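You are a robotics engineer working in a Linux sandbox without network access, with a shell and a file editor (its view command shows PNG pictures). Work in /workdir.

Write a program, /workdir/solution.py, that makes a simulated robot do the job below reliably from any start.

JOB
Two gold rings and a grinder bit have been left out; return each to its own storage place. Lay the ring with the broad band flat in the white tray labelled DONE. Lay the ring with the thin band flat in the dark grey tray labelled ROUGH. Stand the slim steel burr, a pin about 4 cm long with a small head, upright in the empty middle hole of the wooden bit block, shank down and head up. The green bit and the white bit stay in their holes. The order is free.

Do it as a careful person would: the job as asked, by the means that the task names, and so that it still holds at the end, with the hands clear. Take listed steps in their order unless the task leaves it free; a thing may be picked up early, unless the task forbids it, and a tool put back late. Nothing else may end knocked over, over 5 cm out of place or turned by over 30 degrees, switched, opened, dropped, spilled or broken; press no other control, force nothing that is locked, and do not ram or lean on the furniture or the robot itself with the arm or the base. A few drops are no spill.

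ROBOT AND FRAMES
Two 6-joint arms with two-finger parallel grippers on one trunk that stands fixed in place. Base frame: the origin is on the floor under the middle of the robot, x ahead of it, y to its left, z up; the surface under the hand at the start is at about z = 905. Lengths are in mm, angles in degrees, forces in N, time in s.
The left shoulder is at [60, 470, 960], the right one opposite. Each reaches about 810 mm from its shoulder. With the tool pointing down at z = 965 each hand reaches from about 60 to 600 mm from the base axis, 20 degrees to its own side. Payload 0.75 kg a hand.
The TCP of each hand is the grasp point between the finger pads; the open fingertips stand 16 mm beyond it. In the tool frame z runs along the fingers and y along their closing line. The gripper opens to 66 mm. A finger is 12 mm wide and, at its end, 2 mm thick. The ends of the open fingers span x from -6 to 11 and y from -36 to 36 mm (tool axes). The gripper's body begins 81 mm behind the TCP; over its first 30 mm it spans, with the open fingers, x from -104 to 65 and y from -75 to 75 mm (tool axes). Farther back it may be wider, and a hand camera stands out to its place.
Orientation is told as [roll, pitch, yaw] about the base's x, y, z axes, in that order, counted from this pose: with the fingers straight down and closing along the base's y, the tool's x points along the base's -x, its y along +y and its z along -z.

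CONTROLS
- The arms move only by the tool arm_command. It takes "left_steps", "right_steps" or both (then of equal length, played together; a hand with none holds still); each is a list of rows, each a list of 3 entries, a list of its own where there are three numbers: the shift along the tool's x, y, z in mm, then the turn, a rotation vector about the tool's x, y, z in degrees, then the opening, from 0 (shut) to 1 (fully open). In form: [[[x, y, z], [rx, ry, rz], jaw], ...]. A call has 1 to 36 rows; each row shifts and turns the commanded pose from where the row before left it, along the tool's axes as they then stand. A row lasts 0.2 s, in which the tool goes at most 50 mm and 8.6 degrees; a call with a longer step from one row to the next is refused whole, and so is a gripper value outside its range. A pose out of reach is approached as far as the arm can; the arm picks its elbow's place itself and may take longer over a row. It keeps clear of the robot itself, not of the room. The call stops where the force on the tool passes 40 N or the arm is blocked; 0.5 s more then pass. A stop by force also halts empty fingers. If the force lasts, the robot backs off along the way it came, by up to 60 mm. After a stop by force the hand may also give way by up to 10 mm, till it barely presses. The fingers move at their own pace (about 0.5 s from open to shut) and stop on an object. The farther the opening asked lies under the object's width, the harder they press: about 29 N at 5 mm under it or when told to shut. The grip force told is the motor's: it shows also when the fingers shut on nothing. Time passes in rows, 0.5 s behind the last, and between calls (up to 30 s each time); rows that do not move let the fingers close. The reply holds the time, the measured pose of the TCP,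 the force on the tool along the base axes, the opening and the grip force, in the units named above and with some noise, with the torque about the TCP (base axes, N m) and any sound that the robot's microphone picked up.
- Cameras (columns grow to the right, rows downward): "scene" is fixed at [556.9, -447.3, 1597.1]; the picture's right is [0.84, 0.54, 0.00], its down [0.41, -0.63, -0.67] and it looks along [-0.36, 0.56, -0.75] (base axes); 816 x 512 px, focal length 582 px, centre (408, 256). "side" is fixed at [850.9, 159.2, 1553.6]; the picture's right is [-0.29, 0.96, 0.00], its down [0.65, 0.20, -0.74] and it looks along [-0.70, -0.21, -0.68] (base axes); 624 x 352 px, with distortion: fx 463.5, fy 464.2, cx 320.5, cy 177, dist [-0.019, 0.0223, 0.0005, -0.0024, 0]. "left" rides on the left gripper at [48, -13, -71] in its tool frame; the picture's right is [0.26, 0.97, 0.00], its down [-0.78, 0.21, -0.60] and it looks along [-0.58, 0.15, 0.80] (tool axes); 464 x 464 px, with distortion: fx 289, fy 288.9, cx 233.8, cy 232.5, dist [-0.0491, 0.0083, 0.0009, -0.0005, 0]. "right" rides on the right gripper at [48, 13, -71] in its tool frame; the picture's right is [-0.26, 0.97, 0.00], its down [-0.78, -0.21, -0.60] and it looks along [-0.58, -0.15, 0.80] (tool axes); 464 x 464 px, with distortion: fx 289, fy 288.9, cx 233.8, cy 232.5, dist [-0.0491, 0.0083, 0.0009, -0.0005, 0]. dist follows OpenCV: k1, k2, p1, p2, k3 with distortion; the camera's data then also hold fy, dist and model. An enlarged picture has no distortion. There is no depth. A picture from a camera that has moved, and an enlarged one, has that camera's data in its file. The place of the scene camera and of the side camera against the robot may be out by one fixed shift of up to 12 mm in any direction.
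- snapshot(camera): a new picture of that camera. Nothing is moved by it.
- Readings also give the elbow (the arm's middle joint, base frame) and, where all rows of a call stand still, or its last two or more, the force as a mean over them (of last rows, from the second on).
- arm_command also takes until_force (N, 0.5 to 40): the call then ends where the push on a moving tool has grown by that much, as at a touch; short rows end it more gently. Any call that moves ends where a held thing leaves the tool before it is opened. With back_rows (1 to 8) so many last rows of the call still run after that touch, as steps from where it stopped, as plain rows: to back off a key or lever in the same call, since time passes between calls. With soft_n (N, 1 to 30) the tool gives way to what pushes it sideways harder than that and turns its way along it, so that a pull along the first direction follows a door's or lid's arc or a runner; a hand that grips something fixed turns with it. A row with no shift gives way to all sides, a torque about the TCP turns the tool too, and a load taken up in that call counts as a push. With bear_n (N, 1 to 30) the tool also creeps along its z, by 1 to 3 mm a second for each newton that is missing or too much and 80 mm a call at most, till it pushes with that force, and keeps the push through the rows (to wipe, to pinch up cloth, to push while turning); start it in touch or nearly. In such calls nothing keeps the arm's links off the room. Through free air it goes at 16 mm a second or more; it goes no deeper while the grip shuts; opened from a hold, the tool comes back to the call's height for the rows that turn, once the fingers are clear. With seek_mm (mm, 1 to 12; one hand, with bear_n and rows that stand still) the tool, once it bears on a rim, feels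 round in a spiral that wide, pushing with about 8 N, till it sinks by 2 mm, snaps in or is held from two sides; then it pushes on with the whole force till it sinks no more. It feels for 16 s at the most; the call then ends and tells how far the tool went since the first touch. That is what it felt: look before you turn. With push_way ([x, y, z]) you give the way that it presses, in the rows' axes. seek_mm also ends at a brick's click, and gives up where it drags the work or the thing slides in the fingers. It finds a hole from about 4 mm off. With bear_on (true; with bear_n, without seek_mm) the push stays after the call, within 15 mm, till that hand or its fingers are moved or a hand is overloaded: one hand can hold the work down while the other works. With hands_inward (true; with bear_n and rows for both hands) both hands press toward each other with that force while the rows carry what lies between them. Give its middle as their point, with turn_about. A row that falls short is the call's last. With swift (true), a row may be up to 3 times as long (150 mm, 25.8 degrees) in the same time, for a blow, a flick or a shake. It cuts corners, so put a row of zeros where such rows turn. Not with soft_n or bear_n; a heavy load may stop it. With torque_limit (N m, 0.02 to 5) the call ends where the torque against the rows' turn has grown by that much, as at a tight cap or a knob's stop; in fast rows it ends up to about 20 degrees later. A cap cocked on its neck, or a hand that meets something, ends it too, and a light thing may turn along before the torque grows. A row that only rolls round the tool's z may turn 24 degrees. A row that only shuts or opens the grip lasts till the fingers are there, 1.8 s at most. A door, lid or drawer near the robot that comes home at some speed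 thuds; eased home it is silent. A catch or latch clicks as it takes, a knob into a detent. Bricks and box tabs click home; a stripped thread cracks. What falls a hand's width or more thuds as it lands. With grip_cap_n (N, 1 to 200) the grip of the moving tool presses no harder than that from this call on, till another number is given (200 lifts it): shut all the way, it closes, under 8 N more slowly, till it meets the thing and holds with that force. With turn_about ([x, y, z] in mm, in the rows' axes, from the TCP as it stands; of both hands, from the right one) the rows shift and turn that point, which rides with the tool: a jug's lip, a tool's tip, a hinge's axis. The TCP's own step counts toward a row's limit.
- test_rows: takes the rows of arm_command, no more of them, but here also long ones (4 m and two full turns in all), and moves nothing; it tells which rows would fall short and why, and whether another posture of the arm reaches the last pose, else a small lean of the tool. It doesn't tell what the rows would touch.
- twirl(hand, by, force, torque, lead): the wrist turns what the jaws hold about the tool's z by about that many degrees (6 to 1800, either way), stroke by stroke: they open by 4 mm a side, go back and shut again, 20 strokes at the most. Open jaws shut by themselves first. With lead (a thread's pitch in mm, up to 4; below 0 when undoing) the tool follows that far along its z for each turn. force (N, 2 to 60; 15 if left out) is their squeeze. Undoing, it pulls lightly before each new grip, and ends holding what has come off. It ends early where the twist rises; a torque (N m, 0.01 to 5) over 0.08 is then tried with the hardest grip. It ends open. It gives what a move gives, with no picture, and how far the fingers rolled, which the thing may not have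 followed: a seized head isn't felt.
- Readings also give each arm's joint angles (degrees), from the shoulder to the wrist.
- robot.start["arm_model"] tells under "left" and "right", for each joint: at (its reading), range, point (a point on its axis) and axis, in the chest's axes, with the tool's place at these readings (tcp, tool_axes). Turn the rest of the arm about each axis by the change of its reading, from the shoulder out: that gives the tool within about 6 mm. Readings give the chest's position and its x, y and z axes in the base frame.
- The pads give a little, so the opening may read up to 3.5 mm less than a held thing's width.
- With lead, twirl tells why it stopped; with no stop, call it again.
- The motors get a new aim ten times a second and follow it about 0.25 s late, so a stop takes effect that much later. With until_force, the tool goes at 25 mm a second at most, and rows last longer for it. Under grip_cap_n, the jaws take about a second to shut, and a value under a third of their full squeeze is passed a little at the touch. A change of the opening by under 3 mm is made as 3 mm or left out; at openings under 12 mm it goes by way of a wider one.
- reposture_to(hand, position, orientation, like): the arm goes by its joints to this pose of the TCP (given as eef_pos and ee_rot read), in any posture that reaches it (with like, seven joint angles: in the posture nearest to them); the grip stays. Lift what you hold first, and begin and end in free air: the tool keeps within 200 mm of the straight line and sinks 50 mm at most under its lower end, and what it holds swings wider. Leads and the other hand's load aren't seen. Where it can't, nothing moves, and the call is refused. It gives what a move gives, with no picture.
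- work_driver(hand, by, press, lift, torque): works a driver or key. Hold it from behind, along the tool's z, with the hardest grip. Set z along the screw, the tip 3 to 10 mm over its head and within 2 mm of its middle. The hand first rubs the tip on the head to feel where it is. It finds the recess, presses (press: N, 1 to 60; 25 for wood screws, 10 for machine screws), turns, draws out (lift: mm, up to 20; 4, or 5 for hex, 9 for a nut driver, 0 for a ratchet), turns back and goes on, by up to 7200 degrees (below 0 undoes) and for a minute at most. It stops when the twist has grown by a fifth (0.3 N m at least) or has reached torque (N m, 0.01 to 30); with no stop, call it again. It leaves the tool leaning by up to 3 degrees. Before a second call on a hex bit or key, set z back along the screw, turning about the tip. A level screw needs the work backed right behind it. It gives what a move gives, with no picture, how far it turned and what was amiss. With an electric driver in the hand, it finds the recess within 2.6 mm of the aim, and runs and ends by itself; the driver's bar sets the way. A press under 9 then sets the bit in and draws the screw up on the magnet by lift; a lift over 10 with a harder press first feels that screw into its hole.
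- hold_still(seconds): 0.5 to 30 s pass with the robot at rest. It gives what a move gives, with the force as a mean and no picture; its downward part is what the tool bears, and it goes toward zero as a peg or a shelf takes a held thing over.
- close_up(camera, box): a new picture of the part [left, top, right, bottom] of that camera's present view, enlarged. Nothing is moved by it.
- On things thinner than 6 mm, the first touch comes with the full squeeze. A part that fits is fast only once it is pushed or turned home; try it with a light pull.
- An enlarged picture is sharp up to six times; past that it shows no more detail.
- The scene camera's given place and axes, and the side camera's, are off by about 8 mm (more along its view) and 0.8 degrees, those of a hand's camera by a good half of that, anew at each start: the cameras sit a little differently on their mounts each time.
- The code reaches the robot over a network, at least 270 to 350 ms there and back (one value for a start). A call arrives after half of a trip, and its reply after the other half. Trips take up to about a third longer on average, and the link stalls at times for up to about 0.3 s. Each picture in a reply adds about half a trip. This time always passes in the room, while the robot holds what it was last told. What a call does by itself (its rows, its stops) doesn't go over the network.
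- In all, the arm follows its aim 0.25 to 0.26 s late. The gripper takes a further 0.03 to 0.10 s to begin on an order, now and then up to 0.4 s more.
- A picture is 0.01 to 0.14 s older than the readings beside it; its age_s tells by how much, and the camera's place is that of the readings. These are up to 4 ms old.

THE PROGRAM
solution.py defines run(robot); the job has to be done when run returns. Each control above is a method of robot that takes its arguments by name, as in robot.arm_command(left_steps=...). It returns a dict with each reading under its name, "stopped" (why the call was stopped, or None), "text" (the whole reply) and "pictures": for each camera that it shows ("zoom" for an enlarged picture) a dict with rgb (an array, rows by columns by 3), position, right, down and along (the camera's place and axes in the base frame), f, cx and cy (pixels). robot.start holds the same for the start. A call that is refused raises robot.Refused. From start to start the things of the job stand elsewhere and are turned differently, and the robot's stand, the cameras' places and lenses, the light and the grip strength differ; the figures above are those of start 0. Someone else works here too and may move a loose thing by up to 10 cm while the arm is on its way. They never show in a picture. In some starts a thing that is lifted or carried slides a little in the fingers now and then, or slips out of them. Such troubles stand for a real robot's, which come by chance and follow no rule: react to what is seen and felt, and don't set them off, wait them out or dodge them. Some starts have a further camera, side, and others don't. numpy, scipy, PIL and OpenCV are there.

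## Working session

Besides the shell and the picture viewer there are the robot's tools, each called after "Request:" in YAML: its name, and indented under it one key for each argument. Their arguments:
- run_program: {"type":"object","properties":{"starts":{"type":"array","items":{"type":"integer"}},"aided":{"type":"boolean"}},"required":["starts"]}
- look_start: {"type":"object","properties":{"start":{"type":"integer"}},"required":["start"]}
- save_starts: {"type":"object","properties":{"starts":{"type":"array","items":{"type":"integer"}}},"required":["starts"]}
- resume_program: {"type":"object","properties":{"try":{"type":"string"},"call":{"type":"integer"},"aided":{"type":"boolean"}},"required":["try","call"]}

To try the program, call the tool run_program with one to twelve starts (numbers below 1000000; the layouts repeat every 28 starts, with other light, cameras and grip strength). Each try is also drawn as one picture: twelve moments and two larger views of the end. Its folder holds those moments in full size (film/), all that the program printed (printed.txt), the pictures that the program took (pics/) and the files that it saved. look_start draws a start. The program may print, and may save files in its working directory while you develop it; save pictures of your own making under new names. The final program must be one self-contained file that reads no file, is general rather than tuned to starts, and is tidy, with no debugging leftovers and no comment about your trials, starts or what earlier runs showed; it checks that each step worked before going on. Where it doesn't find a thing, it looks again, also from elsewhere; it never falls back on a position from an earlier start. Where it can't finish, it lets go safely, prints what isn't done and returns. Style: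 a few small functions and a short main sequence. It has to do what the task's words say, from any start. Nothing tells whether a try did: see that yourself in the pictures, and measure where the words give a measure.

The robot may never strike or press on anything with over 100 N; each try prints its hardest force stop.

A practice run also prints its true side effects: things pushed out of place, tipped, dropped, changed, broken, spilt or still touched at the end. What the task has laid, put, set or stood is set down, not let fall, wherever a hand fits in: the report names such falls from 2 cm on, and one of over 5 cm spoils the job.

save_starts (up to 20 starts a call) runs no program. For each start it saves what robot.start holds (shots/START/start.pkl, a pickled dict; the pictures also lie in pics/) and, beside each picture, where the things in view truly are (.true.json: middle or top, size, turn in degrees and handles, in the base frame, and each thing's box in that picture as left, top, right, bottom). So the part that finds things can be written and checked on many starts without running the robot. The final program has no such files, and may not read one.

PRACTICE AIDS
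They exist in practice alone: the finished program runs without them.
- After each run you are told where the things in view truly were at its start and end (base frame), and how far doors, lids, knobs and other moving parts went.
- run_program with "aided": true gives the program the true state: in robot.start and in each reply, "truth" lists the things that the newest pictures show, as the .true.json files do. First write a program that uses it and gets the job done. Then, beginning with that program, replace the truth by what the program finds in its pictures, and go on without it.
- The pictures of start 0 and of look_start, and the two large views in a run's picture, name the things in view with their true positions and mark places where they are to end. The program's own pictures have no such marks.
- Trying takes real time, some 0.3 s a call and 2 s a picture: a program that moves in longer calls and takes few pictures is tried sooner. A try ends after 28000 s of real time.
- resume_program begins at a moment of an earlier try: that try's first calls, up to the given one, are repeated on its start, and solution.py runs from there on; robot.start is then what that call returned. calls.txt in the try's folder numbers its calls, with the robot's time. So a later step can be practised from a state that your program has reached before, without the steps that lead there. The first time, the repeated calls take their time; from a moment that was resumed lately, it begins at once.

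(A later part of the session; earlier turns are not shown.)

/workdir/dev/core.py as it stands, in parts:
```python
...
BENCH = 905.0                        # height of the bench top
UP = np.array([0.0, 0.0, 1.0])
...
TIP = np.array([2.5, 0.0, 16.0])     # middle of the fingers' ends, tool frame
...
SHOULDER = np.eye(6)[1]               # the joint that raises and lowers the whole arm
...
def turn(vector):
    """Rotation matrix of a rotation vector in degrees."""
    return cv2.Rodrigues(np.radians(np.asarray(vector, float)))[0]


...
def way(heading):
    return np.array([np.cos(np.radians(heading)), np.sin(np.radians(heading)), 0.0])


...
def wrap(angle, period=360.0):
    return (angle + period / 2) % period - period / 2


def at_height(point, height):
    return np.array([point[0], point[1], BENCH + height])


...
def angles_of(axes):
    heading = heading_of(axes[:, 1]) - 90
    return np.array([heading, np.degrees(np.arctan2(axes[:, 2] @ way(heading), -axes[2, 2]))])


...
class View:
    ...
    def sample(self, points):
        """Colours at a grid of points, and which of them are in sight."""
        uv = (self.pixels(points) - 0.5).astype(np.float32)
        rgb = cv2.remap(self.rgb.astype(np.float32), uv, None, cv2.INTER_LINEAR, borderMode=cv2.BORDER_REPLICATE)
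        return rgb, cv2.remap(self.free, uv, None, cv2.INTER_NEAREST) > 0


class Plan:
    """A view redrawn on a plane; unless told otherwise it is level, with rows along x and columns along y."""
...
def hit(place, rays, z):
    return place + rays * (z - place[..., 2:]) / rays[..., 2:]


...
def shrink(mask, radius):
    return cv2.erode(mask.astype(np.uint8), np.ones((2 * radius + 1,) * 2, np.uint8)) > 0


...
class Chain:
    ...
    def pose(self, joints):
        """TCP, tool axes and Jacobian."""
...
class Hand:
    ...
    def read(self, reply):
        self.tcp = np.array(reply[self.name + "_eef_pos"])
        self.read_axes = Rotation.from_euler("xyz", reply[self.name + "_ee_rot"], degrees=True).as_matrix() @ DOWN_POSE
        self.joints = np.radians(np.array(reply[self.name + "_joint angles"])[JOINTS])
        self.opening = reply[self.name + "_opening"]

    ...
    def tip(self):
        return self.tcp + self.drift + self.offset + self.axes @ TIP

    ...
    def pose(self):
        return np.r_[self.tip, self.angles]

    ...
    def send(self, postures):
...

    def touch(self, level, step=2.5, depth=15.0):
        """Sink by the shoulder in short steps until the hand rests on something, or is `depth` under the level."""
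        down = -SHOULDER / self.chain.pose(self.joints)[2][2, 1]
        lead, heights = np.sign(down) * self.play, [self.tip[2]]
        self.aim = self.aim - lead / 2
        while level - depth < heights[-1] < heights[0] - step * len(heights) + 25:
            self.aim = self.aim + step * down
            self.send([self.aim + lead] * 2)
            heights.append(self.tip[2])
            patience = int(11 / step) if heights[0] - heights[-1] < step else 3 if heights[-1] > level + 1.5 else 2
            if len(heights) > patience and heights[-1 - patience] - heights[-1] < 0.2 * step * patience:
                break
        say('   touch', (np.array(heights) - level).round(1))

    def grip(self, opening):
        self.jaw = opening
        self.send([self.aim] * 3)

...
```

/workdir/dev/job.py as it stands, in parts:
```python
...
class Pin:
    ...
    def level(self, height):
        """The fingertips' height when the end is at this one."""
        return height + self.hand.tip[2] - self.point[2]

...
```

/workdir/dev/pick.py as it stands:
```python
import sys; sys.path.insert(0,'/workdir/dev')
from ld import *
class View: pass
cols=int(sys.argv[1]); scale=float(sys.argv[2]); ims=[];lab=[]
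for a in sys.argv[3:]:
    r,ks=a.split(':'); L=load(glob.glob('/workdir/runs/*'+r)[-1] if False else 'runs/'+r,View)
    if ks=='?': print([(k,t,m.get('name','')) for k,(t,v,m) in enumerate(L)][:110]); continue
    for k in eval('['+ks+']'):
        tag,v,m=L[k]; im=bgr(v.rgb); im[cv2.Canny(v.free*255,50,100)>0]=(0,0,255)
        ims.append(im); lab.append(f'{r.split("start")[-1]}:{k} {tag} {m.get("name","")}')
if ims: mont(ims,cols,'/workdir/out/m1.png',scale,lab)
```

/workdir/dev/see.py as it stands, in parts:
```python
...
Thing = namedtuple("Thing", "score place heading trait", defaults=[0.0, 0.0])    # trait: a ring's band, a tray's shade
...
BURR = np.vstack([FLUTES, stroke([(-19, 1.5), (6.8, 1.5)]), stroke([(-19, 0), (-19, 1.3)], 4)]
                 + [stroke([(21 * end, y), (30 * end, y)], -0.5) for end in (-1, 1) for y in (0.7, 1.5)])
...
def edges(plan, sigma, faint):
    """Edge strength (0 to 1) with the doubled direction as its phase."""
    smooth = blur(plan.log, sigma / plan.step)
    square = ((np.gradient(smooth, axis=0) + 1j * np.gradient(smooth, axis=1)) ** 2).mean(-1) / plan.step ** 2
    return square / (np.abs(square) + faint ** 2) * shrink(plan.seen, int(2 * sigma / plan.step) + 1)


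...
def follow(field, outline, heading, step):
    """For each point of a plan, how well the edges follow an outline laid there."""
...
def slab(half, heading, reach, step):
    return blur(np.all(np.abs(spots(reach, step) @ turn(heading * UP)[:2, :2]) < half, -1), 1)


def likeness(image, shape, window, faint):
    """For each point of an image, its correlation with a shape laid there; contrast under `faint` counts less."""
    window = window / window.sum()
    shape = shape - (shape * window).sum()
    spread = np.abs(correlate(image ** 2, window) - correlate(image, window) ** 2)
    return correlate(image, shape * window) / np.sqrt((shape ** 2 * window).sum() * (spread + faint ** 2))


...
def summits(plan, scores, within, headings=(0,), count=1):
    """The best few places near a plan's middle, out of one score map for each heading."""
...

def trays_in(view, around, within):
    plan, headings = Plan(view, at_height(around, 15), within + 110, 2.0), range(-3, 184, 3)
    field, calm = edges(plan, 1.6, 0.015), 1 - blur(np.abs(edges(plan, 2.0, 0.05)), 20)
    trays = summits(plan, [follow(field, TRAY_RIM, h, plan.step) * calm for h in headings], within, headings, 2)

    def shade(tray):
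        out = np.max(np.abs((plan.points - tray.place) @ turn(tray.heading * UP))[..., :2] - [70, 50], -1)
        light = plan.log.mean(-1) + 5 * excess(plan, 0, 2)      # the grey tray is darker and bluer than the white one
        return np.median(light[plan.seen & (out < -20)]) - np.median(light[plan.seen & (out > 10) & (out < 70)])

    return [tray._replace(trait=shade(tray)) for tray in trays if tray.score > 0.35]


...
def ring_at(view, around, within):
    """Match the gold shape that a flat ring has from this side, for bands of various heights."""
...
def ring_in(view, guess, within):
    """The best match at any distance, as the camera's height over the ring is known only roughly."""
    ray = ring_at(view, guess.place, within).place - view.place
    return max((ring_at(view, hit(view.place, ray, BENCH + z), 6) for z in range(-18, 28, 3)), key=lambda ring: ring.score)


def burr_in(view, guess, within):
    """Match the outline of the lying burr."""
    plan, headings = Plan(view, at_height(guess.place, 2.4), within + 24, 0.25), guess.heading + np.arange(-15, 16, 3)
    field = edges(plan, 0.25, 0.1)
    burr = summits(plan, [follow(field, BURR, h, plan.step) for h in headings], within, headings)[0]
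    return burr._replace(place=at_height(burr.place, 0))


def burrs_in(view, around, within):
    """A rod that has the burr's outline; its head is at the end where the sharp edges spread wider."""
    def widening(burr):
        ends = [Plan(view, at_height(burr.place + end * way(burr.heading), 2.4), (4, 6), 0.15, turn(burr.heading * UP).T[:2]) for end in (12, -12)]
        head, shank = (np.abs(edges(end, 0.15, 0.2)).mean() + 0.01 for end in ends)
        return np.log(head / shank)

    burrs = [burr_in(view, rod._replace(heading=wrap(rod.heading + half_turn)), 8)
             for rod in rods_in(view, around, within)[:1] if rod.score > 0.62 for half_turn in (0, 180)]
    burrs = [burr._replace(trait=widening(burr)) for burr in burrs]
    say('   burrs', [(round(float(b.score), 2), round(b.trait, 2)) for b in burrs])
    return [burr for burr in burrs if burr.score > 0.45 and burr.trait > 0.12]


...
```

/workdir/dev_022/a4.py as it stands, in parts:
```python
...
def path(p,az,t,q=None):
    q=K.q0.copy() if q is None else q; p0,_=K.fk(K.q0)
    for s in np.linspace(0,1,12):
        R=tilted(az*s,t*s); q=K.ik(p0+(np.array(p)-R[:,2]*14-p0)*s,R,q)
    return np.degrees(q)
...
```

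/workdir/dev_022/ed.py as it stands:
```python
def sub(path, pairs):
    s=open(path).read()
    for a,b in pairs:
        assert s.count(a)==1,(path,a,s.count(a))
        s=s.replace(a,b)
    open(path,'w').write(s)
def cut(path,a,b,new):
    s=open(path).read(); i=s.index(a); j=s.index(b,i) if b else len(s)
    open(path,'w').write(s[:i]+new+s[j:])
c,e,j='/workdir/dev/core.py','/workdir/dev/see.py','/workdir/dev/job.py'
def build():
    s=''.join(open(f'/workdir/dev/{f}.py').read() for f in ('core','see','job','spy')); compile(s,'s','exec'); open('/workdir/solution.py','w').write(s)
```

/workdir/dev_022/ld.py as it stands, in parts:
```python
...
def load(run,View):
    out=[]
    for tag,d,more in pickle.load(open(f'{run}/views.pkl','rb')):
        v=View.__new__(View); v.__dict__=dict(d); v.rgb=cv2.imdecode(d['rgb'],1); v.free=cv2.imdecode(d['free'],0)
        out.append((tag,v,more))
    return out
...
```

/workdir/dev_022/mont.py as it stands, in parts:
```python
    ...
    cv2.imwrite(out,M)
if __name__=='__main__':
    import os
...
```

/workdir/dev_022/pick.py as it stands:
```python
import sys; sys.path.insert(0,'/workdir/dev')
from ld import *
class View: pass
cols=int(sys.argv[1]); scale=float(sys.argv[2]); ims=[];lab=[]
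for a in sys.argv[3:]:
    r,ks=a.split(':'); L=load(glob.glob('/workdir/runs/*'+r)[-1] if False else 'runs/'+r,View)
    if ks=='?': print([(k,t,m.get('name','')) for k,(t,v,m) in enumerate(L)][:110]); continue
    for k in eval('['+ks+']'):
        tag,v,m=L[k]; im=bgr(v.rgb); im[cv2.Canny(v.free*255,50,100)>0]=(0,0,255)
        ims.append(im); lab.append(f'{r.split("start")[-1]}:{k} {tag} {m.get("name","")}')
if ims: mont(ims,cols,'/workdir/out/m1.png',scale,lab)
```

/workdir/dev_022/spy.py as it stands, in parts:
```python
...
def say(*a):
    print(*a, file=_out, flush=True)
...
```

View /workdir/out/m1.png

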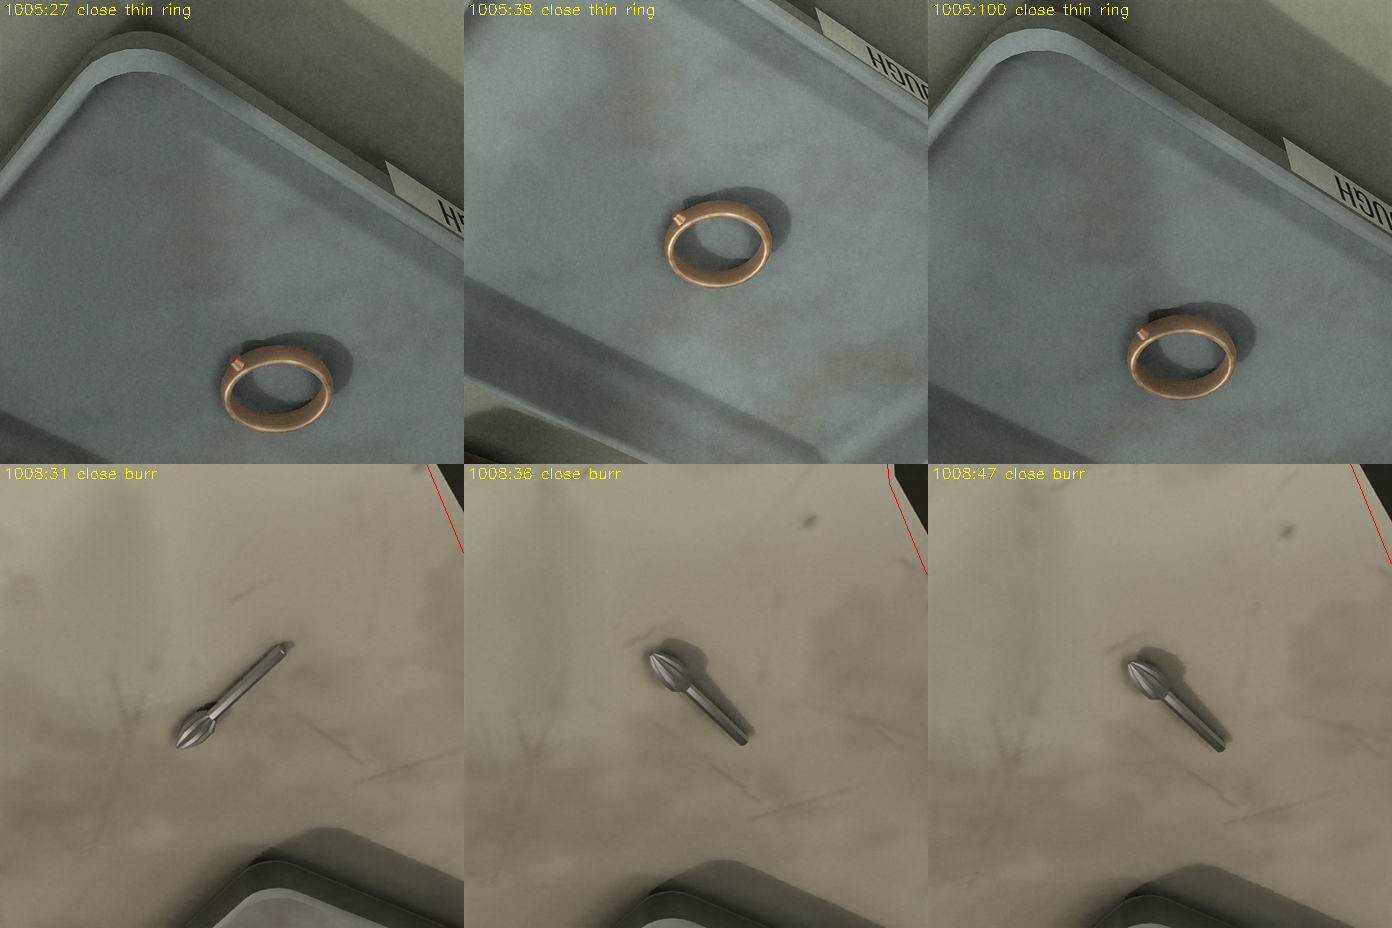

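```bash
cd /workdir; cat > dev/i1.py <<'E'
import sys; sys.path.insert(0,'/workdir/dev')
from ld import *
exec(open('dev/core.py').read()+open('dev/see.py').read()); say=lambda *a:None
L=load('runs/026_start1005',View)
for k in (23,27,38,100):
    t,v,m=L[k]; g=Thing(*m['guess'])
    print(k,g.place,[ring_in(v,g,w) for w in (30,45)])
E
python3 dev/i1.py; ls runs | cut -d_ -f1 | sort | uniq -c | tr '\n' ' '; grep -h "burrs \[(" runs/02[2-6]*/log.txt | sed 's/np.float32//g' | python3 -c "
import sys,numpy as np
R=[eval(l.split('burrs')[1]) for l in sys.stdin]
R=np.array([sorted(r,key=lambda x:-x[1]) for r in R]); print(len(R))
for r in R[np.argsort(R[:,0,1])][:25]: print(r.ravel())"
```

```text
23 [299.24 -31.51 905.  ] [Thing(score=np.float32(0.94037414), place=array([299.17, -31.63, 905.  ]), heading=0.0, trait=np.float64(3.5224933326244354)), Thing(score=np.float32(0.940357), place=array([299.17, -31.63, 905.  ]), heading=0.0, trait=np.float64(3.5210164356976748))]
27 [440.54 -34.34 905.  ] [Thing(score=np.float32(0.17975146), place=array([408.87, -26.88, 929.  ]), heading=0.0, trait=np.float64(6.518422495573759)), Thing(score=np.float32(0.8156642), place=array([447.19, -22.01, 932.  ]), heading=0.0, trait=np.float64(3.5553425066173077))]
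38 [440.56 -36.   905.  ] [Thing(score=np.float32(0.89878637), place=array([436.83, -33.8 , 908.  ]), heading=0.0, trait=np.float64(3.581909380853176)), Thing(score=np.float32(0.89881134), place=array([436.83, -33.8 , 908.  ]), heading=0.0, trait=np.float64(3.582362934947014))]
100 [436.83 -33.8  905.  ] [Thing(score=np.float32(0.8868862), place=array([442.06, -27.5 , 929.  ]), heading=0.0, trait=np.float64(3.556976731866598)), Thing(score=np.float32(0.19576113), place=array([387.37, -44.02, 929.  ]), heading=0.0, trait=np.float64(7.0))]
      1 003       3 004       3 005       1 006       3 007       3 008       3 009       2 010       2 011       3 012       3 013       3 014       3 015       4 016      10 017       3 018       2 019       2 020      10 021      10 022       6 023       5 024       4 025      12 026 125
[ 0.62  0.1   0.6  -0.2 ]
[ 0.55  0.13  0.56 -0.27]
[ 0.62  0.18  0.67 -0.27]
[ 0.65  0.18  0.62 -0.15]
[ 0.64  0.19  0.69 -0.17]
[ 0.63  0.2   0.7  -0.19]
[ 0.65  0.22  0.66 -0.26]
[ 0.68  0.23  0.65 -0.28]
[ 0.64  0.23  0.67 -0.3 ]
[ 0.65  0.27  0.59 -0.27]
[ 0.64  0.27  0.58 -0.24]
[ 0.68  0.28  0.59 -0.19]
[ 0.74  0.29  0.65 -0.24]
[ 0.71  0.29  0.63 -0.25]
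[ 0.74  0.29  0.71 -0.25]
[ 0.65  0.3   0.62 -0.26]
[ 0.72  0.3   0.63 -0.24]
[ 0.67  0.31  0.58 -0.26]
[ 0.69  0.32  0.58 -0.23]
[ 0.66  0.32  0.62 -0.24]
[ 0.56  0.33  0.57 -0.36]
[ 0.69  0.35  0.61 -0.34]
[ 0.6   0.35  0.53 -0.35]
[ 0.59  0.37  0.58 -0.36]
[ 0.66  0.37  0.68 -0.37]
```

```bash
cd /workdir; cat > dev/i1.py <<'E'
import sys; sys.path.insert(0,'/workdir/dev')
from ld import *
exec(open('dev/core.py').read()+open('dev/see.py').read()); say=lambda *a:None
L=load('runs/026_start1005',View)
for k,(t,v,m) in enumerate(L):
    if t=='close' and ('thin' in m['name'] or 'grey' in m['name']): print(k,m['name'],m['guess'][1],v.tcp+v.tool@TIP,angles_of(v.tool),v.focal[0].round())
E
python3 dev/i1.py; grep -n "" runs/026_start1005/calls.txt | sed -n 95,135p | cut -c1-200
```

```text
11 grey tray [319.88 281.83 905.  ] [ 274.53  316.64 1028.17] [-35.63   0.55] 289.0
13 thin ring [297.75 -30.23 905.  ] [ 249.21 -113.65  977.31] [61.66  0.1 ] 1047.0
22 grey tray [428.39 -37.86 905.  ] [ 391.44  -75.44 1022.2 ] [49.61 -0.31] 289.0
23 thin ring [299.24 -31.51 905.  ] [ 254.69 -113.24  968.61] [61.13 -0.85] 990.0
26 grey tray [440.29 -34.79 905.  ] [ 405.79  -74.87 1018.75] [48.94 -0.35] 289.0
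27 thin ring [440.54 -34.34 905.  ] [ 378.36 -106.94  976.2 ] [49.03  1.05] 1046.0
38 thin ring [440.56 -36.   905.  ] [ 379.58 -101.16  970.84] [48.85 -0.44] 1007.0
99 grey tray [436.64 -30.47 905.  ] [ 400.8   -69.24 1010.22] [49.58 -1.07] 289.0
100 thin ring [436.83 -33.8  905.  ] [ 371.56 -106.05  970.4 ] [49.31 -0.37] 1013.0
95:95 199.0 s arm_command
96:96 201.0 s arm_command
97:97 204.3 s arm_command
98:98 205.9 s arm_command
99:99 207.2 s arm_command
100:100 208.4 s arm_command
101:101 209.6 s arm_command
102:102 210.8 s arm_command
103:103 212.0 s arm_command
104:104 213.3 s arm_command
105:105 214.5 s arm_command
106:106 215.8 s arm_command
107:107 217.0 s arm_command
108:108 218.2 s arm_command
109:109 219.5 s arm_command
110:110 220.9 s arm_command
111:111 222.9 s arm_command
112:112 225.2 s arm_command
113:113 227.0 s arm_command
114:114 227.4 s snapshot
115:115 229.9 s arm_command
116:116 230.3 s close_up
117:117 235.3 s arm_command
118:118 237.5 s arm_command
119:119 237.8 s snapshot
120:120 240.4 s arm_command
121:121 240.8 s snapshot
122:122 243.6 s arm_command
123:123 243.9 s snapshot
124:124 246.6 s arm_command
125:125 246.9 s snapshot
126:126 249.9 s arm_command
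127:127 250.2 s snapshot
128:128 253.7 s arm_command
129:129 256.2 s arm_command
130:130 256.5 s snapshot
131:131 259.1 s arm_command
132:132 259.5 s snapshot
133:133 262.3 s arm_command
134:134 262.6 s snapshot
135:135 265.2 s arm_command
```

```bash
cd /workdir/dev && python3 - <<'E'
from ed import *
cut(c,'    def touch(self','    def grip(self','''    def touch(self, level, step=2.5, depth=15.0):
        """Sink by the shoulder in short steps until the hand rests on something, or is `depth` under the level.

        Friction also halts the arm for some steps, so a halt must last longer at the outset and high over the level.
        """
        down = -SHOULDER / self.chain.pose(self.joints)[2][2, 1]
        lead, lowest, still = np.sign(down) * self.play, self.tip[2], -2
        self.aim, heights = self.aim - lead / 2, [lowest]
        while self.tip[2] > level - depth and still < np.interp(self.tip[2] - level, [1.5, 4.5], [2, 6]):
            self.aim = self.aim + step * down
            self.send([self.aim + lead] * 2)
            lowest, still = (self.tip[2], 0) if self.tip[2] < lowest - 0.4 * step else (lowest, still + 1)
            heights.append(self.tip[2])
        say('   touch', (np.array(heights) - level).round(1))

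''')
sub(e,[('''    ray = ring_at(view, guess.place, within).place - view.place
    return max((ring_at(view, hit(view.place, ray, BENCH + z), 6) for z in range(-18, 28, 3)), key=lambda ring: ring.score)''',
'''    ray = best(ring_at(view, guess.place + z * UP, within) for z in (-12, 3, 18)).place - view.place
    return best(ring_at(view, hit(view.place, ray, BENCH + z), 6) for z in range(-24, 34, 3))'''),
('def trays_in(','''def best(things):
    return max(things, key=lambda thing: thing.score)


def trays_in('''),
('burr.trait > 0.12','burr.trait > 0.05')])
build()
E
cd ..; cat > dev/i2.py <<'E'
import sys,time; sys.path.insert(0,'/workdir/dev')
from ld import *
exec(open('dev/core.py').read()+open('dev/see.py').read()); say=lambda *a:None
def old(view, guess, within):
    ray = ring_at(view, guess.place, within).place - view.place
    return max((ring_at(view, hit(view.place, ray, BENCH + z), 6) for z in range(-18, 28, 3)), key=lambda ring: ring.score)
S=[];t0=time.time()
for r in sorted(glob.glob('runs/026*')):
    for k,(t,v,m) in enumerate(load(r,View)):
        if t=='close' and 'ring' in m['name']:
            g=Thing(*m['guess']); a=old(v,g,30); b=ring_in(v,g,30); S.append((b.score,b.place[2]-905,b.trait))
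            if np.linalg.norm(a.place-b.place)>1 or b.score<0.75: print(r,k,m['name'],a,b)
S=np.array(S); print(len(S),np.percentile(S,[0,5,50,95,100],axis=0),time.time()-t0)
E
python3 dev/i2.py; grep -nE "find|leads|SURVEY|TROUBLE|STOP|burrs" runs/023_start42/log.txt | tail -30 | cut -c1-200; python3 dev/pick.py 1 1 023_start42:?
```

```text
runs/026_start1000 17 broad ring Thing(score=np.float32(0.869803), place=array([312.47, 162.61, 905.  ]), heading=0.0, trait=np.float64(5.972796542569995)) Thing(score=np.float32(0.8650845), place=array([310.82, 164.27, 908.  ]), heading=0.0, trait=np.float64(5.626077562570572))
runs/026_start1003 58 thin ring Thing(score=np.float32(0.87484986), place=array([370.78,  71.04, 911.  ]), heading=0.0, trait=np.float64(3.4662604108452797)) Thing(score=np.float32(0.8732891), place=array([368.91,  73.19, 914.  ]), heading=0.0, trait=np.float64(3.6108022928237915))
runs/026_start1005 27 thin ring Thing(score=np.float32(0.17975146), place=array([408.87, -26.88, 929.  ]), heading=0.0, trait=np.float64(6.518422495573759)) Thing(score=np.float32(0.86566097), place=array([444.53, -24.75, 935.  ]), heading=0.0, trait=np.float64(3.604506194591522))
runs/026_start1006 12 broad ring Thing(score=np.float32(0.86781883), place=array([319.73,  60.29, 908.  ]), heading=0.0, trait=np.float64(5.427501514554024)) Thing(score=np.float32(0.8686829), place=array([321.17,  58.27, 905.  ]), heading=0.0, trait=np.float64(5.997810916975141))
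runs/026_start1006 22 broad ring Thing(score=np.float32(0.8859231), place=array([297.31, 230.85, 911.  ]), heading=0.0, trait=np.float64(5.488093785941601)) Thing(score=np.float32(0.8858284), place=array([299.34, 229.19, 908.  ]), heading=0.0, trait=np.float64(5.829623907804489))
runs/026_start1006 35 thin ring Thing(score=np.float32(0.14639032), place=array([313.33,   2.21, 908.  ]), heading=0.0, trait=np.float64(7.0)) Thing(score=np.float32(0.20620166), place=array([334.72, -30.06, 938.  ]), heading=0.0, trait=np.float64(7.0))
runs/026_start1007 13 thin ring Thing(score=np.float32(0.8868106), place=array([297.18, 169.04, 905.  ]), heading=0.0, trait=np.float64(5.99634249904193)) Thing(score=np.float32(0.8815519), place=array([299.12, 167.17, 902.  ]), heading=0.0, trait=np.float64(5.959119152277708))
runs/026_start1007 17 broad ring Thing(score=np.float32(0.88001394), place=array([297.22, 168.81, 905.  ]), heading=0.0, trait=np.float64(5.555809538811445)) Thing(score=np.float32(0.87821484), place=array([298.94, 167.08, 902.  ]), heading=0.0, trait=np.float64(5.919559247791767))
runs/026_start1009 13 thin ring Thing(score=np.float32(0.63427603), place=array([231.69,  85.39, 902.  ]), heading=0.0, trait=np.float64(7.0)) Thing(score=np.float32(0.633819), place=array([231.71,  85.39, 902.  ]), heading=0.0, trait=np.float64(7.0))
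runs/026_start1009 17 broad ring Thing(score=np.float32(0.63776535), place=array([231.67,  85.58, 902.  ]), heading=0.0, trait=np.float64(7.0)) Thing(score=np.float32(0.638591), place=array([231.69,  85.57, 902.  ]), heading=0.0, trait=np.float64(7.0))
runs/026_start1010 12 broad ring Thing(score=np.float32(0.8588336), place=array([295.48,  26.2 , 905.  ]), heading=0.0, trait=np.float64(3.948436953127384)) Thing(score=np.float32(0.8582798), place=array([296.97,  24.02, 902.  ]), heading=0.0, trait=np.float64(3.995845283381641))
runs/026_start1010 13 thin ring Thing(score=np.float32(0.6547037), place=array([291.11, 140.93, 905.  ]), heading=0.0, trait=np.float64(6.076657831668854)) Thing(score=np.float32(0.65304357), place=array([291.1 , 140.93, 905.  ]), heading=0.0, trait=np.float64(5.899816446006298))
runs/026_start1010 17 broad ring Thing(score=np.float32(0.68037796), place=array([290.94, 140.92, 905.  ]), heading=0.0, trait=np.float64(5.998793276608922)) Thing(score=np.float32(0.67551976), place=array([290.94, 140.92, 905.  ]), heading=0.0, trait=np.float64(5.844136640429497))
runs/026_start1010 22 broad ring Thing(score=np.float32(0.87189496), place=array([484.1 , 208.74, 905.  ]), heading=0.0, trait=np.float64(5.471363941207528)) Thing(score=np.float32(0.86934346), place=array([481.98, 209.79, 908.  ]), heading=0.0, trait=np.float64(5.102431200444698))
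runs/026_start1010 86 broad ring Thing(score=np.float32(0.87203187), place=array([483.94, 208.72, 905.  ]), heading=0.0, trait=np.float64(5.402624182403088)) Thing(score=np.float32(0.87327695), place=array([481.74, 209.78, 908.  ]), heading=0.0, trait=np.float64(5.056439880281687))
runs/026_start1011 23 broad ring Thing(score=np.float32(0.89824253), place=array([391.3 , 277.41, 905.  ]), heading=0.0, trait=np.float64(6.001530853682198)) Thing(score=np.float32(0.89455545), place=array([393.67, 276.31, 902.  ]), heading=0.0, trait=np.float64(5.995707744266838))
109 [[ 0.21 -6.    3.4 ]
 [ 0.81 -3.    3.46]
 [ 0.88  0.    3.97]
 [ 0.93  9.    6.12]
 [ 0.95 33.    7.  ]] 269.28551292419434
59: leads burr [(0.78, 524.0, 201.0), (0.71, 423.0, -235.0), (0.7, 521.0, 40.0), (0.7, 244.0, 56.0), (0.69, 425.0, -270.0)]
60:   burrs []
61: find burr left NONE ([440.0, -83.0, 907.0], 87)
62:   burrs [(0.37, np.float32(0.41)), (0.34, np.float32(-0.03))]
63: find burr right NONE ([440.0, -83.0, 907.0], 87)
64:   burrs []
65: find burr left NONE ([440.0, -83.0, 907.0], 87)
66:   burrs []
67: find burr left NONE ([440.0, -83.0, 907.0], 87)
68:SURVEY 4
69: leads burr [(0.76, 522.0, 187.0), (0.72, 524.0, 247.0), (0.69, 285.0, 222.0), (0.68, 419.0, 68.0), (0.68, 519.0, 141.0)]
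70:   burrs []
71: find burr left NONE ([440.0, -83.0, 907.0], 87)
72:   burrs []
73: find burr left NONE ([440.0, -83.0, 907.0], 87)
74:   burrs []
75: find burr left NONE ([440.0, -83.0, 907.0], 87)
76:   burrs []
77: find burr left NONE ([440.0, -83.0, 907.0], 87)
78:SURVEY 5
79: leads burr [(0.71, 430.0, -274.0), (0.71, 401.0, -232.0), (0.71, 517.0, -34.0), (0.69, 243.0, 126.0), (0.68, 382.0, -258.0)]
80:   burrs []
81: find burr right NONE ([440.0, -83.0, 907.0], 87)
82:   burrs []
83: find burr right NONE ([440.0, -83.0, 907.0], 87)
84:   burrs []
85: find burr right NONE ([440.0, -83.0, 907.0], 87)
86:   burrs []
87: find burr left NONE ([440.0, -83.0, 907.0], 87)
88:TROUBLE the burr is nowhere to be seen ([440.0, -83.0, 907.0], 87)
[(0, 'survey', ''), (1, 'survey', ''), (2, 'survey', ''), (3, 'survey', ''), (4, 'survey', ''), (5, 'survey', ''), (6, 'survey', ''), (7, 'survey', ''), (8, 'survey', ''), (9, 'survey', ''), (10, 'close', 'grey tray'), (11, 'close', 'white tray'), (12, 'close', 'block'), (13, 'close', 'burr'), (14, 'close', 'block'), (15, 'close', 'burr'), (16, 'sight', 'burr'), (17, 'sight', 'burr'), (18, 'sight', 'burr'), (19, 'lifted', ''), (20, 'close', 'block'), (21, 'close', 'burr'), (22, 'survey', ''), (23, 'survey', ''), (24, 'survey', ''), (25, 'survey', ''), (26, 'survey', ''), (27, 'survey', ''), (28, 'survey', ''), (29, 'survey', ''), (30, 'survey', ''), (31, 'survey', ''), (32, 'close', 'burr'), (33, 'close', 'burr'), (34, 'close', 'burr'), (35, 'close', 'burr'), (36, 'survey', ''), (37, 'survey', ''), (38, 'survey', ''), (39, 'survey', ''), (40, 'survey', ''), (41, 'survey', ''), (42, 'survey', ''), (43, 'survey', ''), (44, 'survey', ''), (45, 'survey', ''), (46, 'close', 'burr'), (47, 'close', 'burr'), (48, 'close', 'burr'), (49, 'close',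 'burr'), (50, 'close', 'block'), (51, 'close', 'burr'), (52, 'close', 'burr'), (53, 'close', 'burr'), (54, 'close', 'burr'), (55, 'survey', ''), (56, 'survey', ''), (57, 'survey', ''), (58, 'survey', ''), (59, 'survey', ''), (60, 'survey', ''), (61, 'survey', ''), (62, 'survey', ''), (63, 'survey', ''), (64, 'survey', ''), (65, 'close', 'burr'), (66, 'close', 'burr'), (67, 'close', 'burr'), (68, 'close', 'burr'), (69, 'survey', ''), (70, 'survey', ''), (71, 'survey', ''), (72, 'survey', ''), (73, 'survey', ''), (74, 'survey', ''), (75, 'survey', ''), (76, 'survey', ''), (77, 'survey', ''), (78, 'survey', ''), (79, 'close', 'burr'), (80, 'close', 'burr'), (81, 'close', 'burr'), (82, 'close', 'burr')]
```

```bash
cd /workdir; python3 dev/pick.py 3 1 026_start1009:13 026_start1010:13 023_start42:21,28,29,31
```

```text
(no output)
```

View /workdir/out/m1.png

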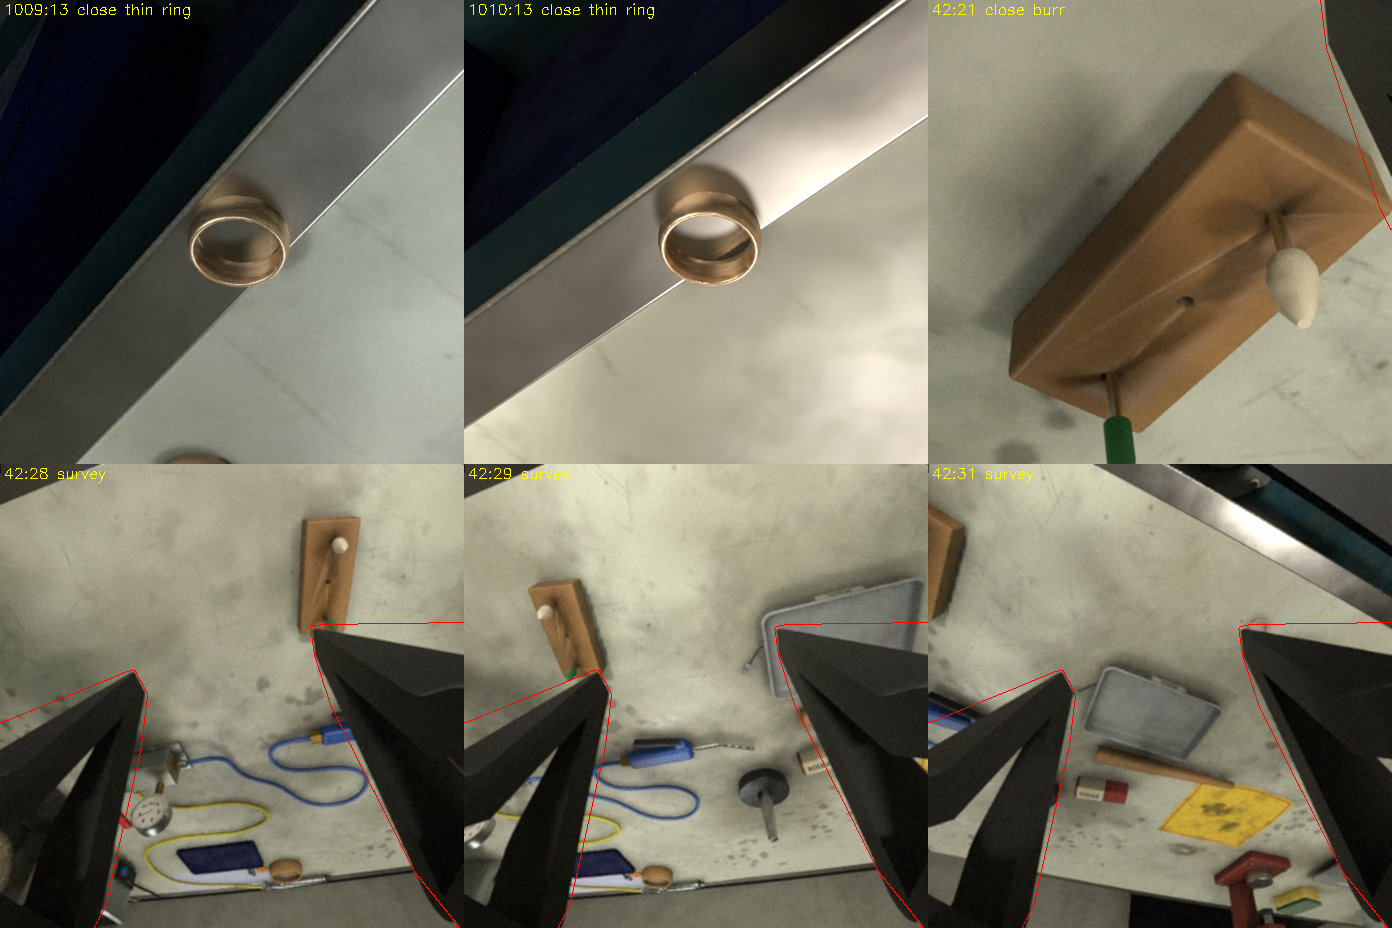

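```bash
cd /workdir; for f in $(grep -l "left the tool" runs/*/log.txt); do echo "== $f"; grep -B3 -A7 "STOP.*left the tool" $f | grep -vE "touch \[|burrs \[|green" | cut -c1-260 | sed 's/the commanded pose is now the measured one//; s/the held thing left the tool/LEFT/'; done | head -150
```

```text
== runs/012_start8/log.txt
([339.0, -149.0, 960.0], 88, 956.0)
end [10.2  -0.62  9.56] 0.9032584
(0.0, 85, array([   9.45,    9.09,  111.3 ,   54.15,   59.94, -106.37]))
   STOP stopped in row 2 (right hand): LEFT; 
Traceback (most recent call last):
  File "solution.py", line 533, in run
    _run(Spy(robot))
    ~~~~^^^^^^^^^^^^
  File "solution.py", line 480, in run
    h.move(at_height(h.tip,110),tool_axes(0,0))
    ~~~~~~^^^^^^^^^^^^^^^^^^^^^^^^^^^^^^^^^^^^^
== runs/013_start0/log.txt
peck 8 [-0.94 -0.51  2.03] [ 0.56  0.24 -0.3 ] [-1.5 -2.1 -0.2] ([455.0, -195.0, 943.0], 21, 924.0) [452.0, -192.0, 915.0]
peck 8 [-1.8  -1.34  1.67] [-1.24  0.2  -0.23] [-4.4 -3.5  0.2] ([453.0, -194.0, 943.0], 21, 924.0) [453.0, -192.0, 915.0]
peck 8 [-1.39  0.66  4.44] [-0.06  0.61 -0.31] [-0.5  0.7  0.4] ([455.0, -195.0, 943.0], 21, 924.0) [453.0, -192.0, 915.0]
   STOP stopped in row 7 (right hand): LEFT; 
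Traceback (most recent call last):
  File "solution.py", line 533, in run
    _run(Spy(robot))
    ~~~~^^^^^^^^^^^^
  File "solution.py", line 495, in run
    go(hole+aim-3.5*UP,pace=1.5,free=False); e=loc(E()-hole); aim=aim-0.4*(E()-hole)*[1,1,0]
    ~~^^^^^^^^^^^^^^^^^^^^^^^^^^^^^^^^^^^^^
== runs/013_start8/log.txt
(0.0, 85, array([   9.35,    9.15,  111.31,   54.46,   60.04, -106.62]))
hole [ 425.01 -256.68  925.  ] 0.9129676
([436.0, -261.0, 1003.0], 3, 984.0)
   STOP stopped in row 5 (right hand): LEFT; 
Traceback (most recent call last):
  File "solution.py", line 533, in run
    _run(Spy(robot))
    ~~~~^^^^^^^^^^^^
  File "solution.py", line 486, in run
    h.move(hole+up*UP-A@end,A,pace=10); hole,v=see_hole(h,hole); say(tr(robot)); rays.append((v.place,unit(hole-v.place)))
    ~~~~~~^^^^^^^^^^^^^^^^^^^^^^^^^^^^
== runs/023_start42/log.txt
  opening 1.9
  end [10.51  0.02 10.3 ] 0.89
  heading 79.00556278228763 ahead 37.82083870511692 block 349.0055627822876
   STOP call 58 stopped in row 23 (right hand): LEFT;  [262.7, 381.5, 1092.0] [358.5, -252.1, 997.0]
TROUBLE the right arm stopped: stopped in row 23 (right hand): LEFT;  ([440.0, -83.0, 907.0], 87)
 find block right 0.63 [ 360.21 -236.82] h349 t0.05 d[-2.  4.]
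 find burr right NONE ([440.0, -83.0, 907.0], 87)
SURVEY 2
 leads burr [(0.77, 521.0, 180.0), (0.74, 519.0, -34.0), (0.73, 244.0, 259.0), (0.73, 524.0, 253.0), (0.69, 335.0, -251.0)]
== runs/023_start45/log.txt
  hole [ 407.24 -182.56  916.08] 0.77
  hole [ 408.29 -180.61  916.08] 0.63
  end [12.93 -0.18 15.49] 0.95
   STOP call 300 stopped in row 6 (right hand): LEFT;  [261.5, 381.4, 1092.7] [391.0, -200.5, 947.5]
TROUBLE the right arm stopped: stopped in row 6 (right hand): LEFT;  ([380.0, -132.0, 907.0], 87)
real time 982 cpu 60
== runs/026_start1000/log.txt
  opening 1.9
  end [10.89  0.34 11.08] 0.9
  heading 23.769432544708188 ahead 42.98700994870108 block 298.76943254470825
   STOP call 354 stopped in row 10 (right hand): LEFT;  [261.6, 382.1, 1095.1] [345.5, -59.6, 995.3]
   NOTE 354 ['heard: thud']
TROUBLE the right arm stopped: stopped in row 10 (right hand): LEFT;  None
 find block right 0.55 [ 408.17 -145.43] h299 t0.02 d[0. 0.]
 find burr right NONE None
SURVEY 2
== runs/026_start1006/log.txt
  sight thin ring 0.82 [233.68  20.58] h0 t4.10 d[0. 0.]
  miss [0.12 0.29 0.25] [ 0.    0.   -0.72] 0.0
  opening 18.4
   STOP call 155 stopped in row 7 (left hand): LEFT;  [325.7, 5.2, 952.8] [258.6, -378.8, 1095.4]
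TROUBLE the left arm stopped: stopped in row 7 (left hand): LEFT;  None
 find grey tray right 0.54 [411.93  10.08] h97 t-0.71 d[0. 0.]
 find thin ring right NONE None
SURVEY 2
 leads thin ring [(0.87, 278.0, -8.0)]
 find thin ring right 0.95 [274.52 -11.32] h0 t3.48 d[0. 0.]
  sight thin ring 0.96 [275.27  -9.62] h0 t3.33 d[0. 0.]
```

```bash
cd /workdir; cat > dev/i3.py <<'E'
import sys,time; sys.path.insert(0,'/workdir/dev')
from ld import *
exec(open('dev/core.py').read()+open('dev/see.py').read()); say=lambda *a:None
def rods2(view, around, within, L=30, win=(42,14), dil=3):
    plan, headings = Plan(view, at_height(around, 2), within + 45, 1.0), range(-10, 191, 10)
    grey = np.uint8(plan.log.mean(-1) * 45)
    mark = np.minimum(cv2.absdiff(grey, cv2.medianBlur(grey, 15)), 11) * shrink(plan.seen, 2)
    if L:
        wide = cv2.dilate(mark, np.ones((dil, dil), np.uint8))
        lines = [cv2.morphologyEx(wide, cv2.MORPH_OPEN, np.uint8(slab((L, 0.6), h, L, 1.0) > 0.35)) for h in range(0, 180, 5)]
        mark = cv2.subtract(mark, np.max(lines, 0))
    mark = mark / 45
    scores = [likeness(mark, *(slab(half, h, 45, plan.step) for half in ((19, 2), win)), 0.01) for h in headings]
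    return summits(plan, scores, within, headings, 3), mark
def leads(views,**kw):
    found=[];out=[]
    for v in views: found+=rods2(v,np.array([370,v.place[1]]),np.array([160,230]),**kw)[0]
    for t in sorted(found,key=lambda t:-t.score):
        if all(np.linalg.norm((t.place-o.place)[:2])>30 for o in out): out.append(t)
    return out
if __name__=='__main__':
    sets=[]
    L=load('runs/023_start42',View); S=[v for t,v,m in L if t=='survey']
    for k in range(1,5): sets.append((f'42.{k}',S[10*k:10*k+10],np.array([440,-83])))
    for r in sorted(glob.glob('runs/026*')):
        L=load(r,View); g=[m['guess'][1] for t,v,m in L if t=='close' and m['name']=='burr']
        sets.append((r[-4:],[v for t,v,m in L if t=='survey'][:10],g[1][:2]))
    for n,views,p in sets:
        row=[]
        for kw in (dict(L=0),dict(L=30),dict(L=30,win=(30,9)),dict(L=26,dil=1)):
            o=leads(views,**kw); d=[np.linalg.norm(t.place[:2]-p) for t in o]; k=next((i for i,x in enumerate(d) if x<25),None)
            row.append(f'{k} {o[k].score if k is not None else 0:.2f}/{max(t.score for t,x in zip(o,d) if x>=25):.2f}')
        print(n,' | '.join(row),flush=True)
E
time python3 dev/i3.py
```

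```text
42.1 None 0.00/0.77 | 4 0.69/0.76 | 2 0.74/0.78 | 4 0.65/0.74
42.2 None 0.00/0.78 | 7 0.65/0.79 | 5 0.70/0.79 | None 0.00/0.78
42.3 11 0.63/0.76 | 4 0.64/0.81 | 7 0.63/0.80 | 7 0.63/0.78
42.4 14 0.59/0.71 | 5 0.65/0.81 | 5 0.69/0.82 | 6 0.65/0.72
1000 0 0.87/0.73 | 0 0.89/0.74 | 0 0.90/0.74 | 0 0.87/0.73
1001 0 0.84/0.76 | 0 0.86/0.75 | 0 0.85/0.81 | 0 0.84/0.68
1002 0 0.82/0.76 | 0 0.83/0.80 | 0 0.83/0.80 | 0 0.82/0.77
1003 0 0.85/0.72 | 0 0.86/0.77 | 0 0.86/0.78 | 0 0.83/0.76
1004 0 0.88/0.65 | 0 0.89/0.71 | 0 0.89/0.72 | 0 0.88/0.67
1005 0 0.84/0.69 | 0 0.86/0.71 | 0 0.86/0.70 | 0 0.83/0.67
1006 0 0.90/0.74 | 0 0.91/0.79 | 0 0.91/0.80 | 0 0.90/0.76
1007 0 0.83/0.73 | 0 0.84/0.78 | 0 0.83/0.77 | 0 0.82/0.71
1008 0 0.83/0.78 | 0 0.85/0.79 | 0 0.84/0.79 | 0 0.83/0.78
Still running in the background as job /tmp/bash_jobs.1000/1dbc94894b2b (pid 7608).
```

```bash
kill -- -$(cat /tmp/bash_jobs.1000/1dbc94894b2b/pid); cd /workdir; cat > dev/i4.py <<'E'
import sys,time; sys.path.insert(0,'/workdir/dev')
from ld import *
exec(open('dev/core.py').read()+open('dev/see.py').read()); say=lambda *a:None
def direct(view, around, within):
    plan, headings = Plan(view, at_height(around, 2.4), within + 24, 0.4), range(0, 360, 5)
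    field = edges(plan, 0.35, 0.08)
    return summits(plan, [follow(field, BURR, h, plan.step) for h in headings], within, headings)[0]
def widening(view,burr):
    ends = [Plan(view, at_height(burr.place + end * way(burr.heading), 2.4), (4, 6), 0.15, turn(burr.heading * UP).T[:2]) for end in (12, -12)]
    head, shank = (np.abs(edges(end, 0.15, 0.2)).mean() + 0.01 for end in ends)
    return np.log(head / shank)
P=[];N=[];t0=time.time()
for r in sorted(glob.glob('runs/02[3-6]*')):
    try: L=load(r,View)
    except Exception: continue
    for k,(t,v,m) in enumerate(L):
        if t=='close' and m['name']=='burr':
            g=Thing(*m['guess']); old=burrs_in(v,g.place,30); d=direct(v,g.place,30)
            bs=[burr_in(v,d._replace(heading=d.heading+h),8) for h in (0,180)]; bs=[b._replace(trait=widening(v,b)) for b in bs]; b=max(bs,key=lambda b:b.trait)
            if old:
                dev=np.linalg.norm(old[0].place-b.place),abs(wrap(old[0].heading-b.heading)); P.append((d.score,b.score,b.trait))
                if dev[0]>2 or dev[1]>5: print('DIFF',r,k,old[0],d,b)
            else: print('neg',r,k,np.round([d.score,b.score,b.trait],2))
print(len(P),np.percentile(P,[0,2,10,50],axis=0),time.time()-t0)
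E
time python3 dev/i4.py
```

```text
neg runs/023_start42 21 [0.42 0.3  0.76]
neg runs/023_start42 32 [0.45 0.48 0.49]
neg runs/023_start42 33 [0.52 0.43 0.05]
neg runs/023_start42 34 [0.48 0.39 0.05]
neg runs/023_start42 35 [0.6  0.58 0.27]
neg runs/023_start42 46 [0.48 0.43 0.39]
neg runs/023_start42 47 [0.51 0.46 0.01]
neg runs/023_start42 48 [0.57 0.52 0.  ]
neg runs/023_start42 49 [ 0.33  0.31 -0.06]
neg runs/023_start42 51 [0.48 0.43 0.33]
neg runs/023_start42 52 [0.52 0.48 0.01]
neg runs/023_start42 53 [0.57 0.54 0.02]
neg runs/023_start42 54 [ 0.36  0.37 -0.17]
neg runs/023_start42 65 [0.45 0.46 0.56]
neg runs/023_start42 66 [0.52 0.48 0.31]
neg runs/023_start42 67 [0.45 0.4  0.07]
neg runs/023_start42 68 [0.55 0.52 0.07]
neg runs/023_start42 79 [0.36 0.35 0.42]
neg runs/023_start42 80 [ 0.48  0.37 -0.03]
neg runs/023_start42 81 [0.52 0.47 0.05]
neg runs/023_start42 82 [0.36 0.35 0.13]
neg runs/026_start1000 57 [0.14 0.22 2.82]
DIFF runs/026_start1008 36 Thing(score=np.float32(0.6228621), place=array([317.93, -97.82, 905.  ]), heading=np.float64(-99.9421736896038), trait=np.float32(0.104270674)) Thing(score=np.float32(0.6193151), place=array([ 317.79, -100.63,  907.4 ]), heading=np.float64(260.5914108455181), trait=0.0) Thing(score=np.float32(0.6248462), place=array([ 317.64, -100.92,  905.  ]), heading=np.float64(260.97580836713314), trait=np.float32(0.19642556))
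90 [[0.52 0.51 0.13]
 [0.56 0.59 0.19]
 [0.61 0.62 0.28]
 [0.65 0.68 0.48]] 168.5280168056488
real	2m49.087s
user	2m47.618s
sys	0m1.272s
```

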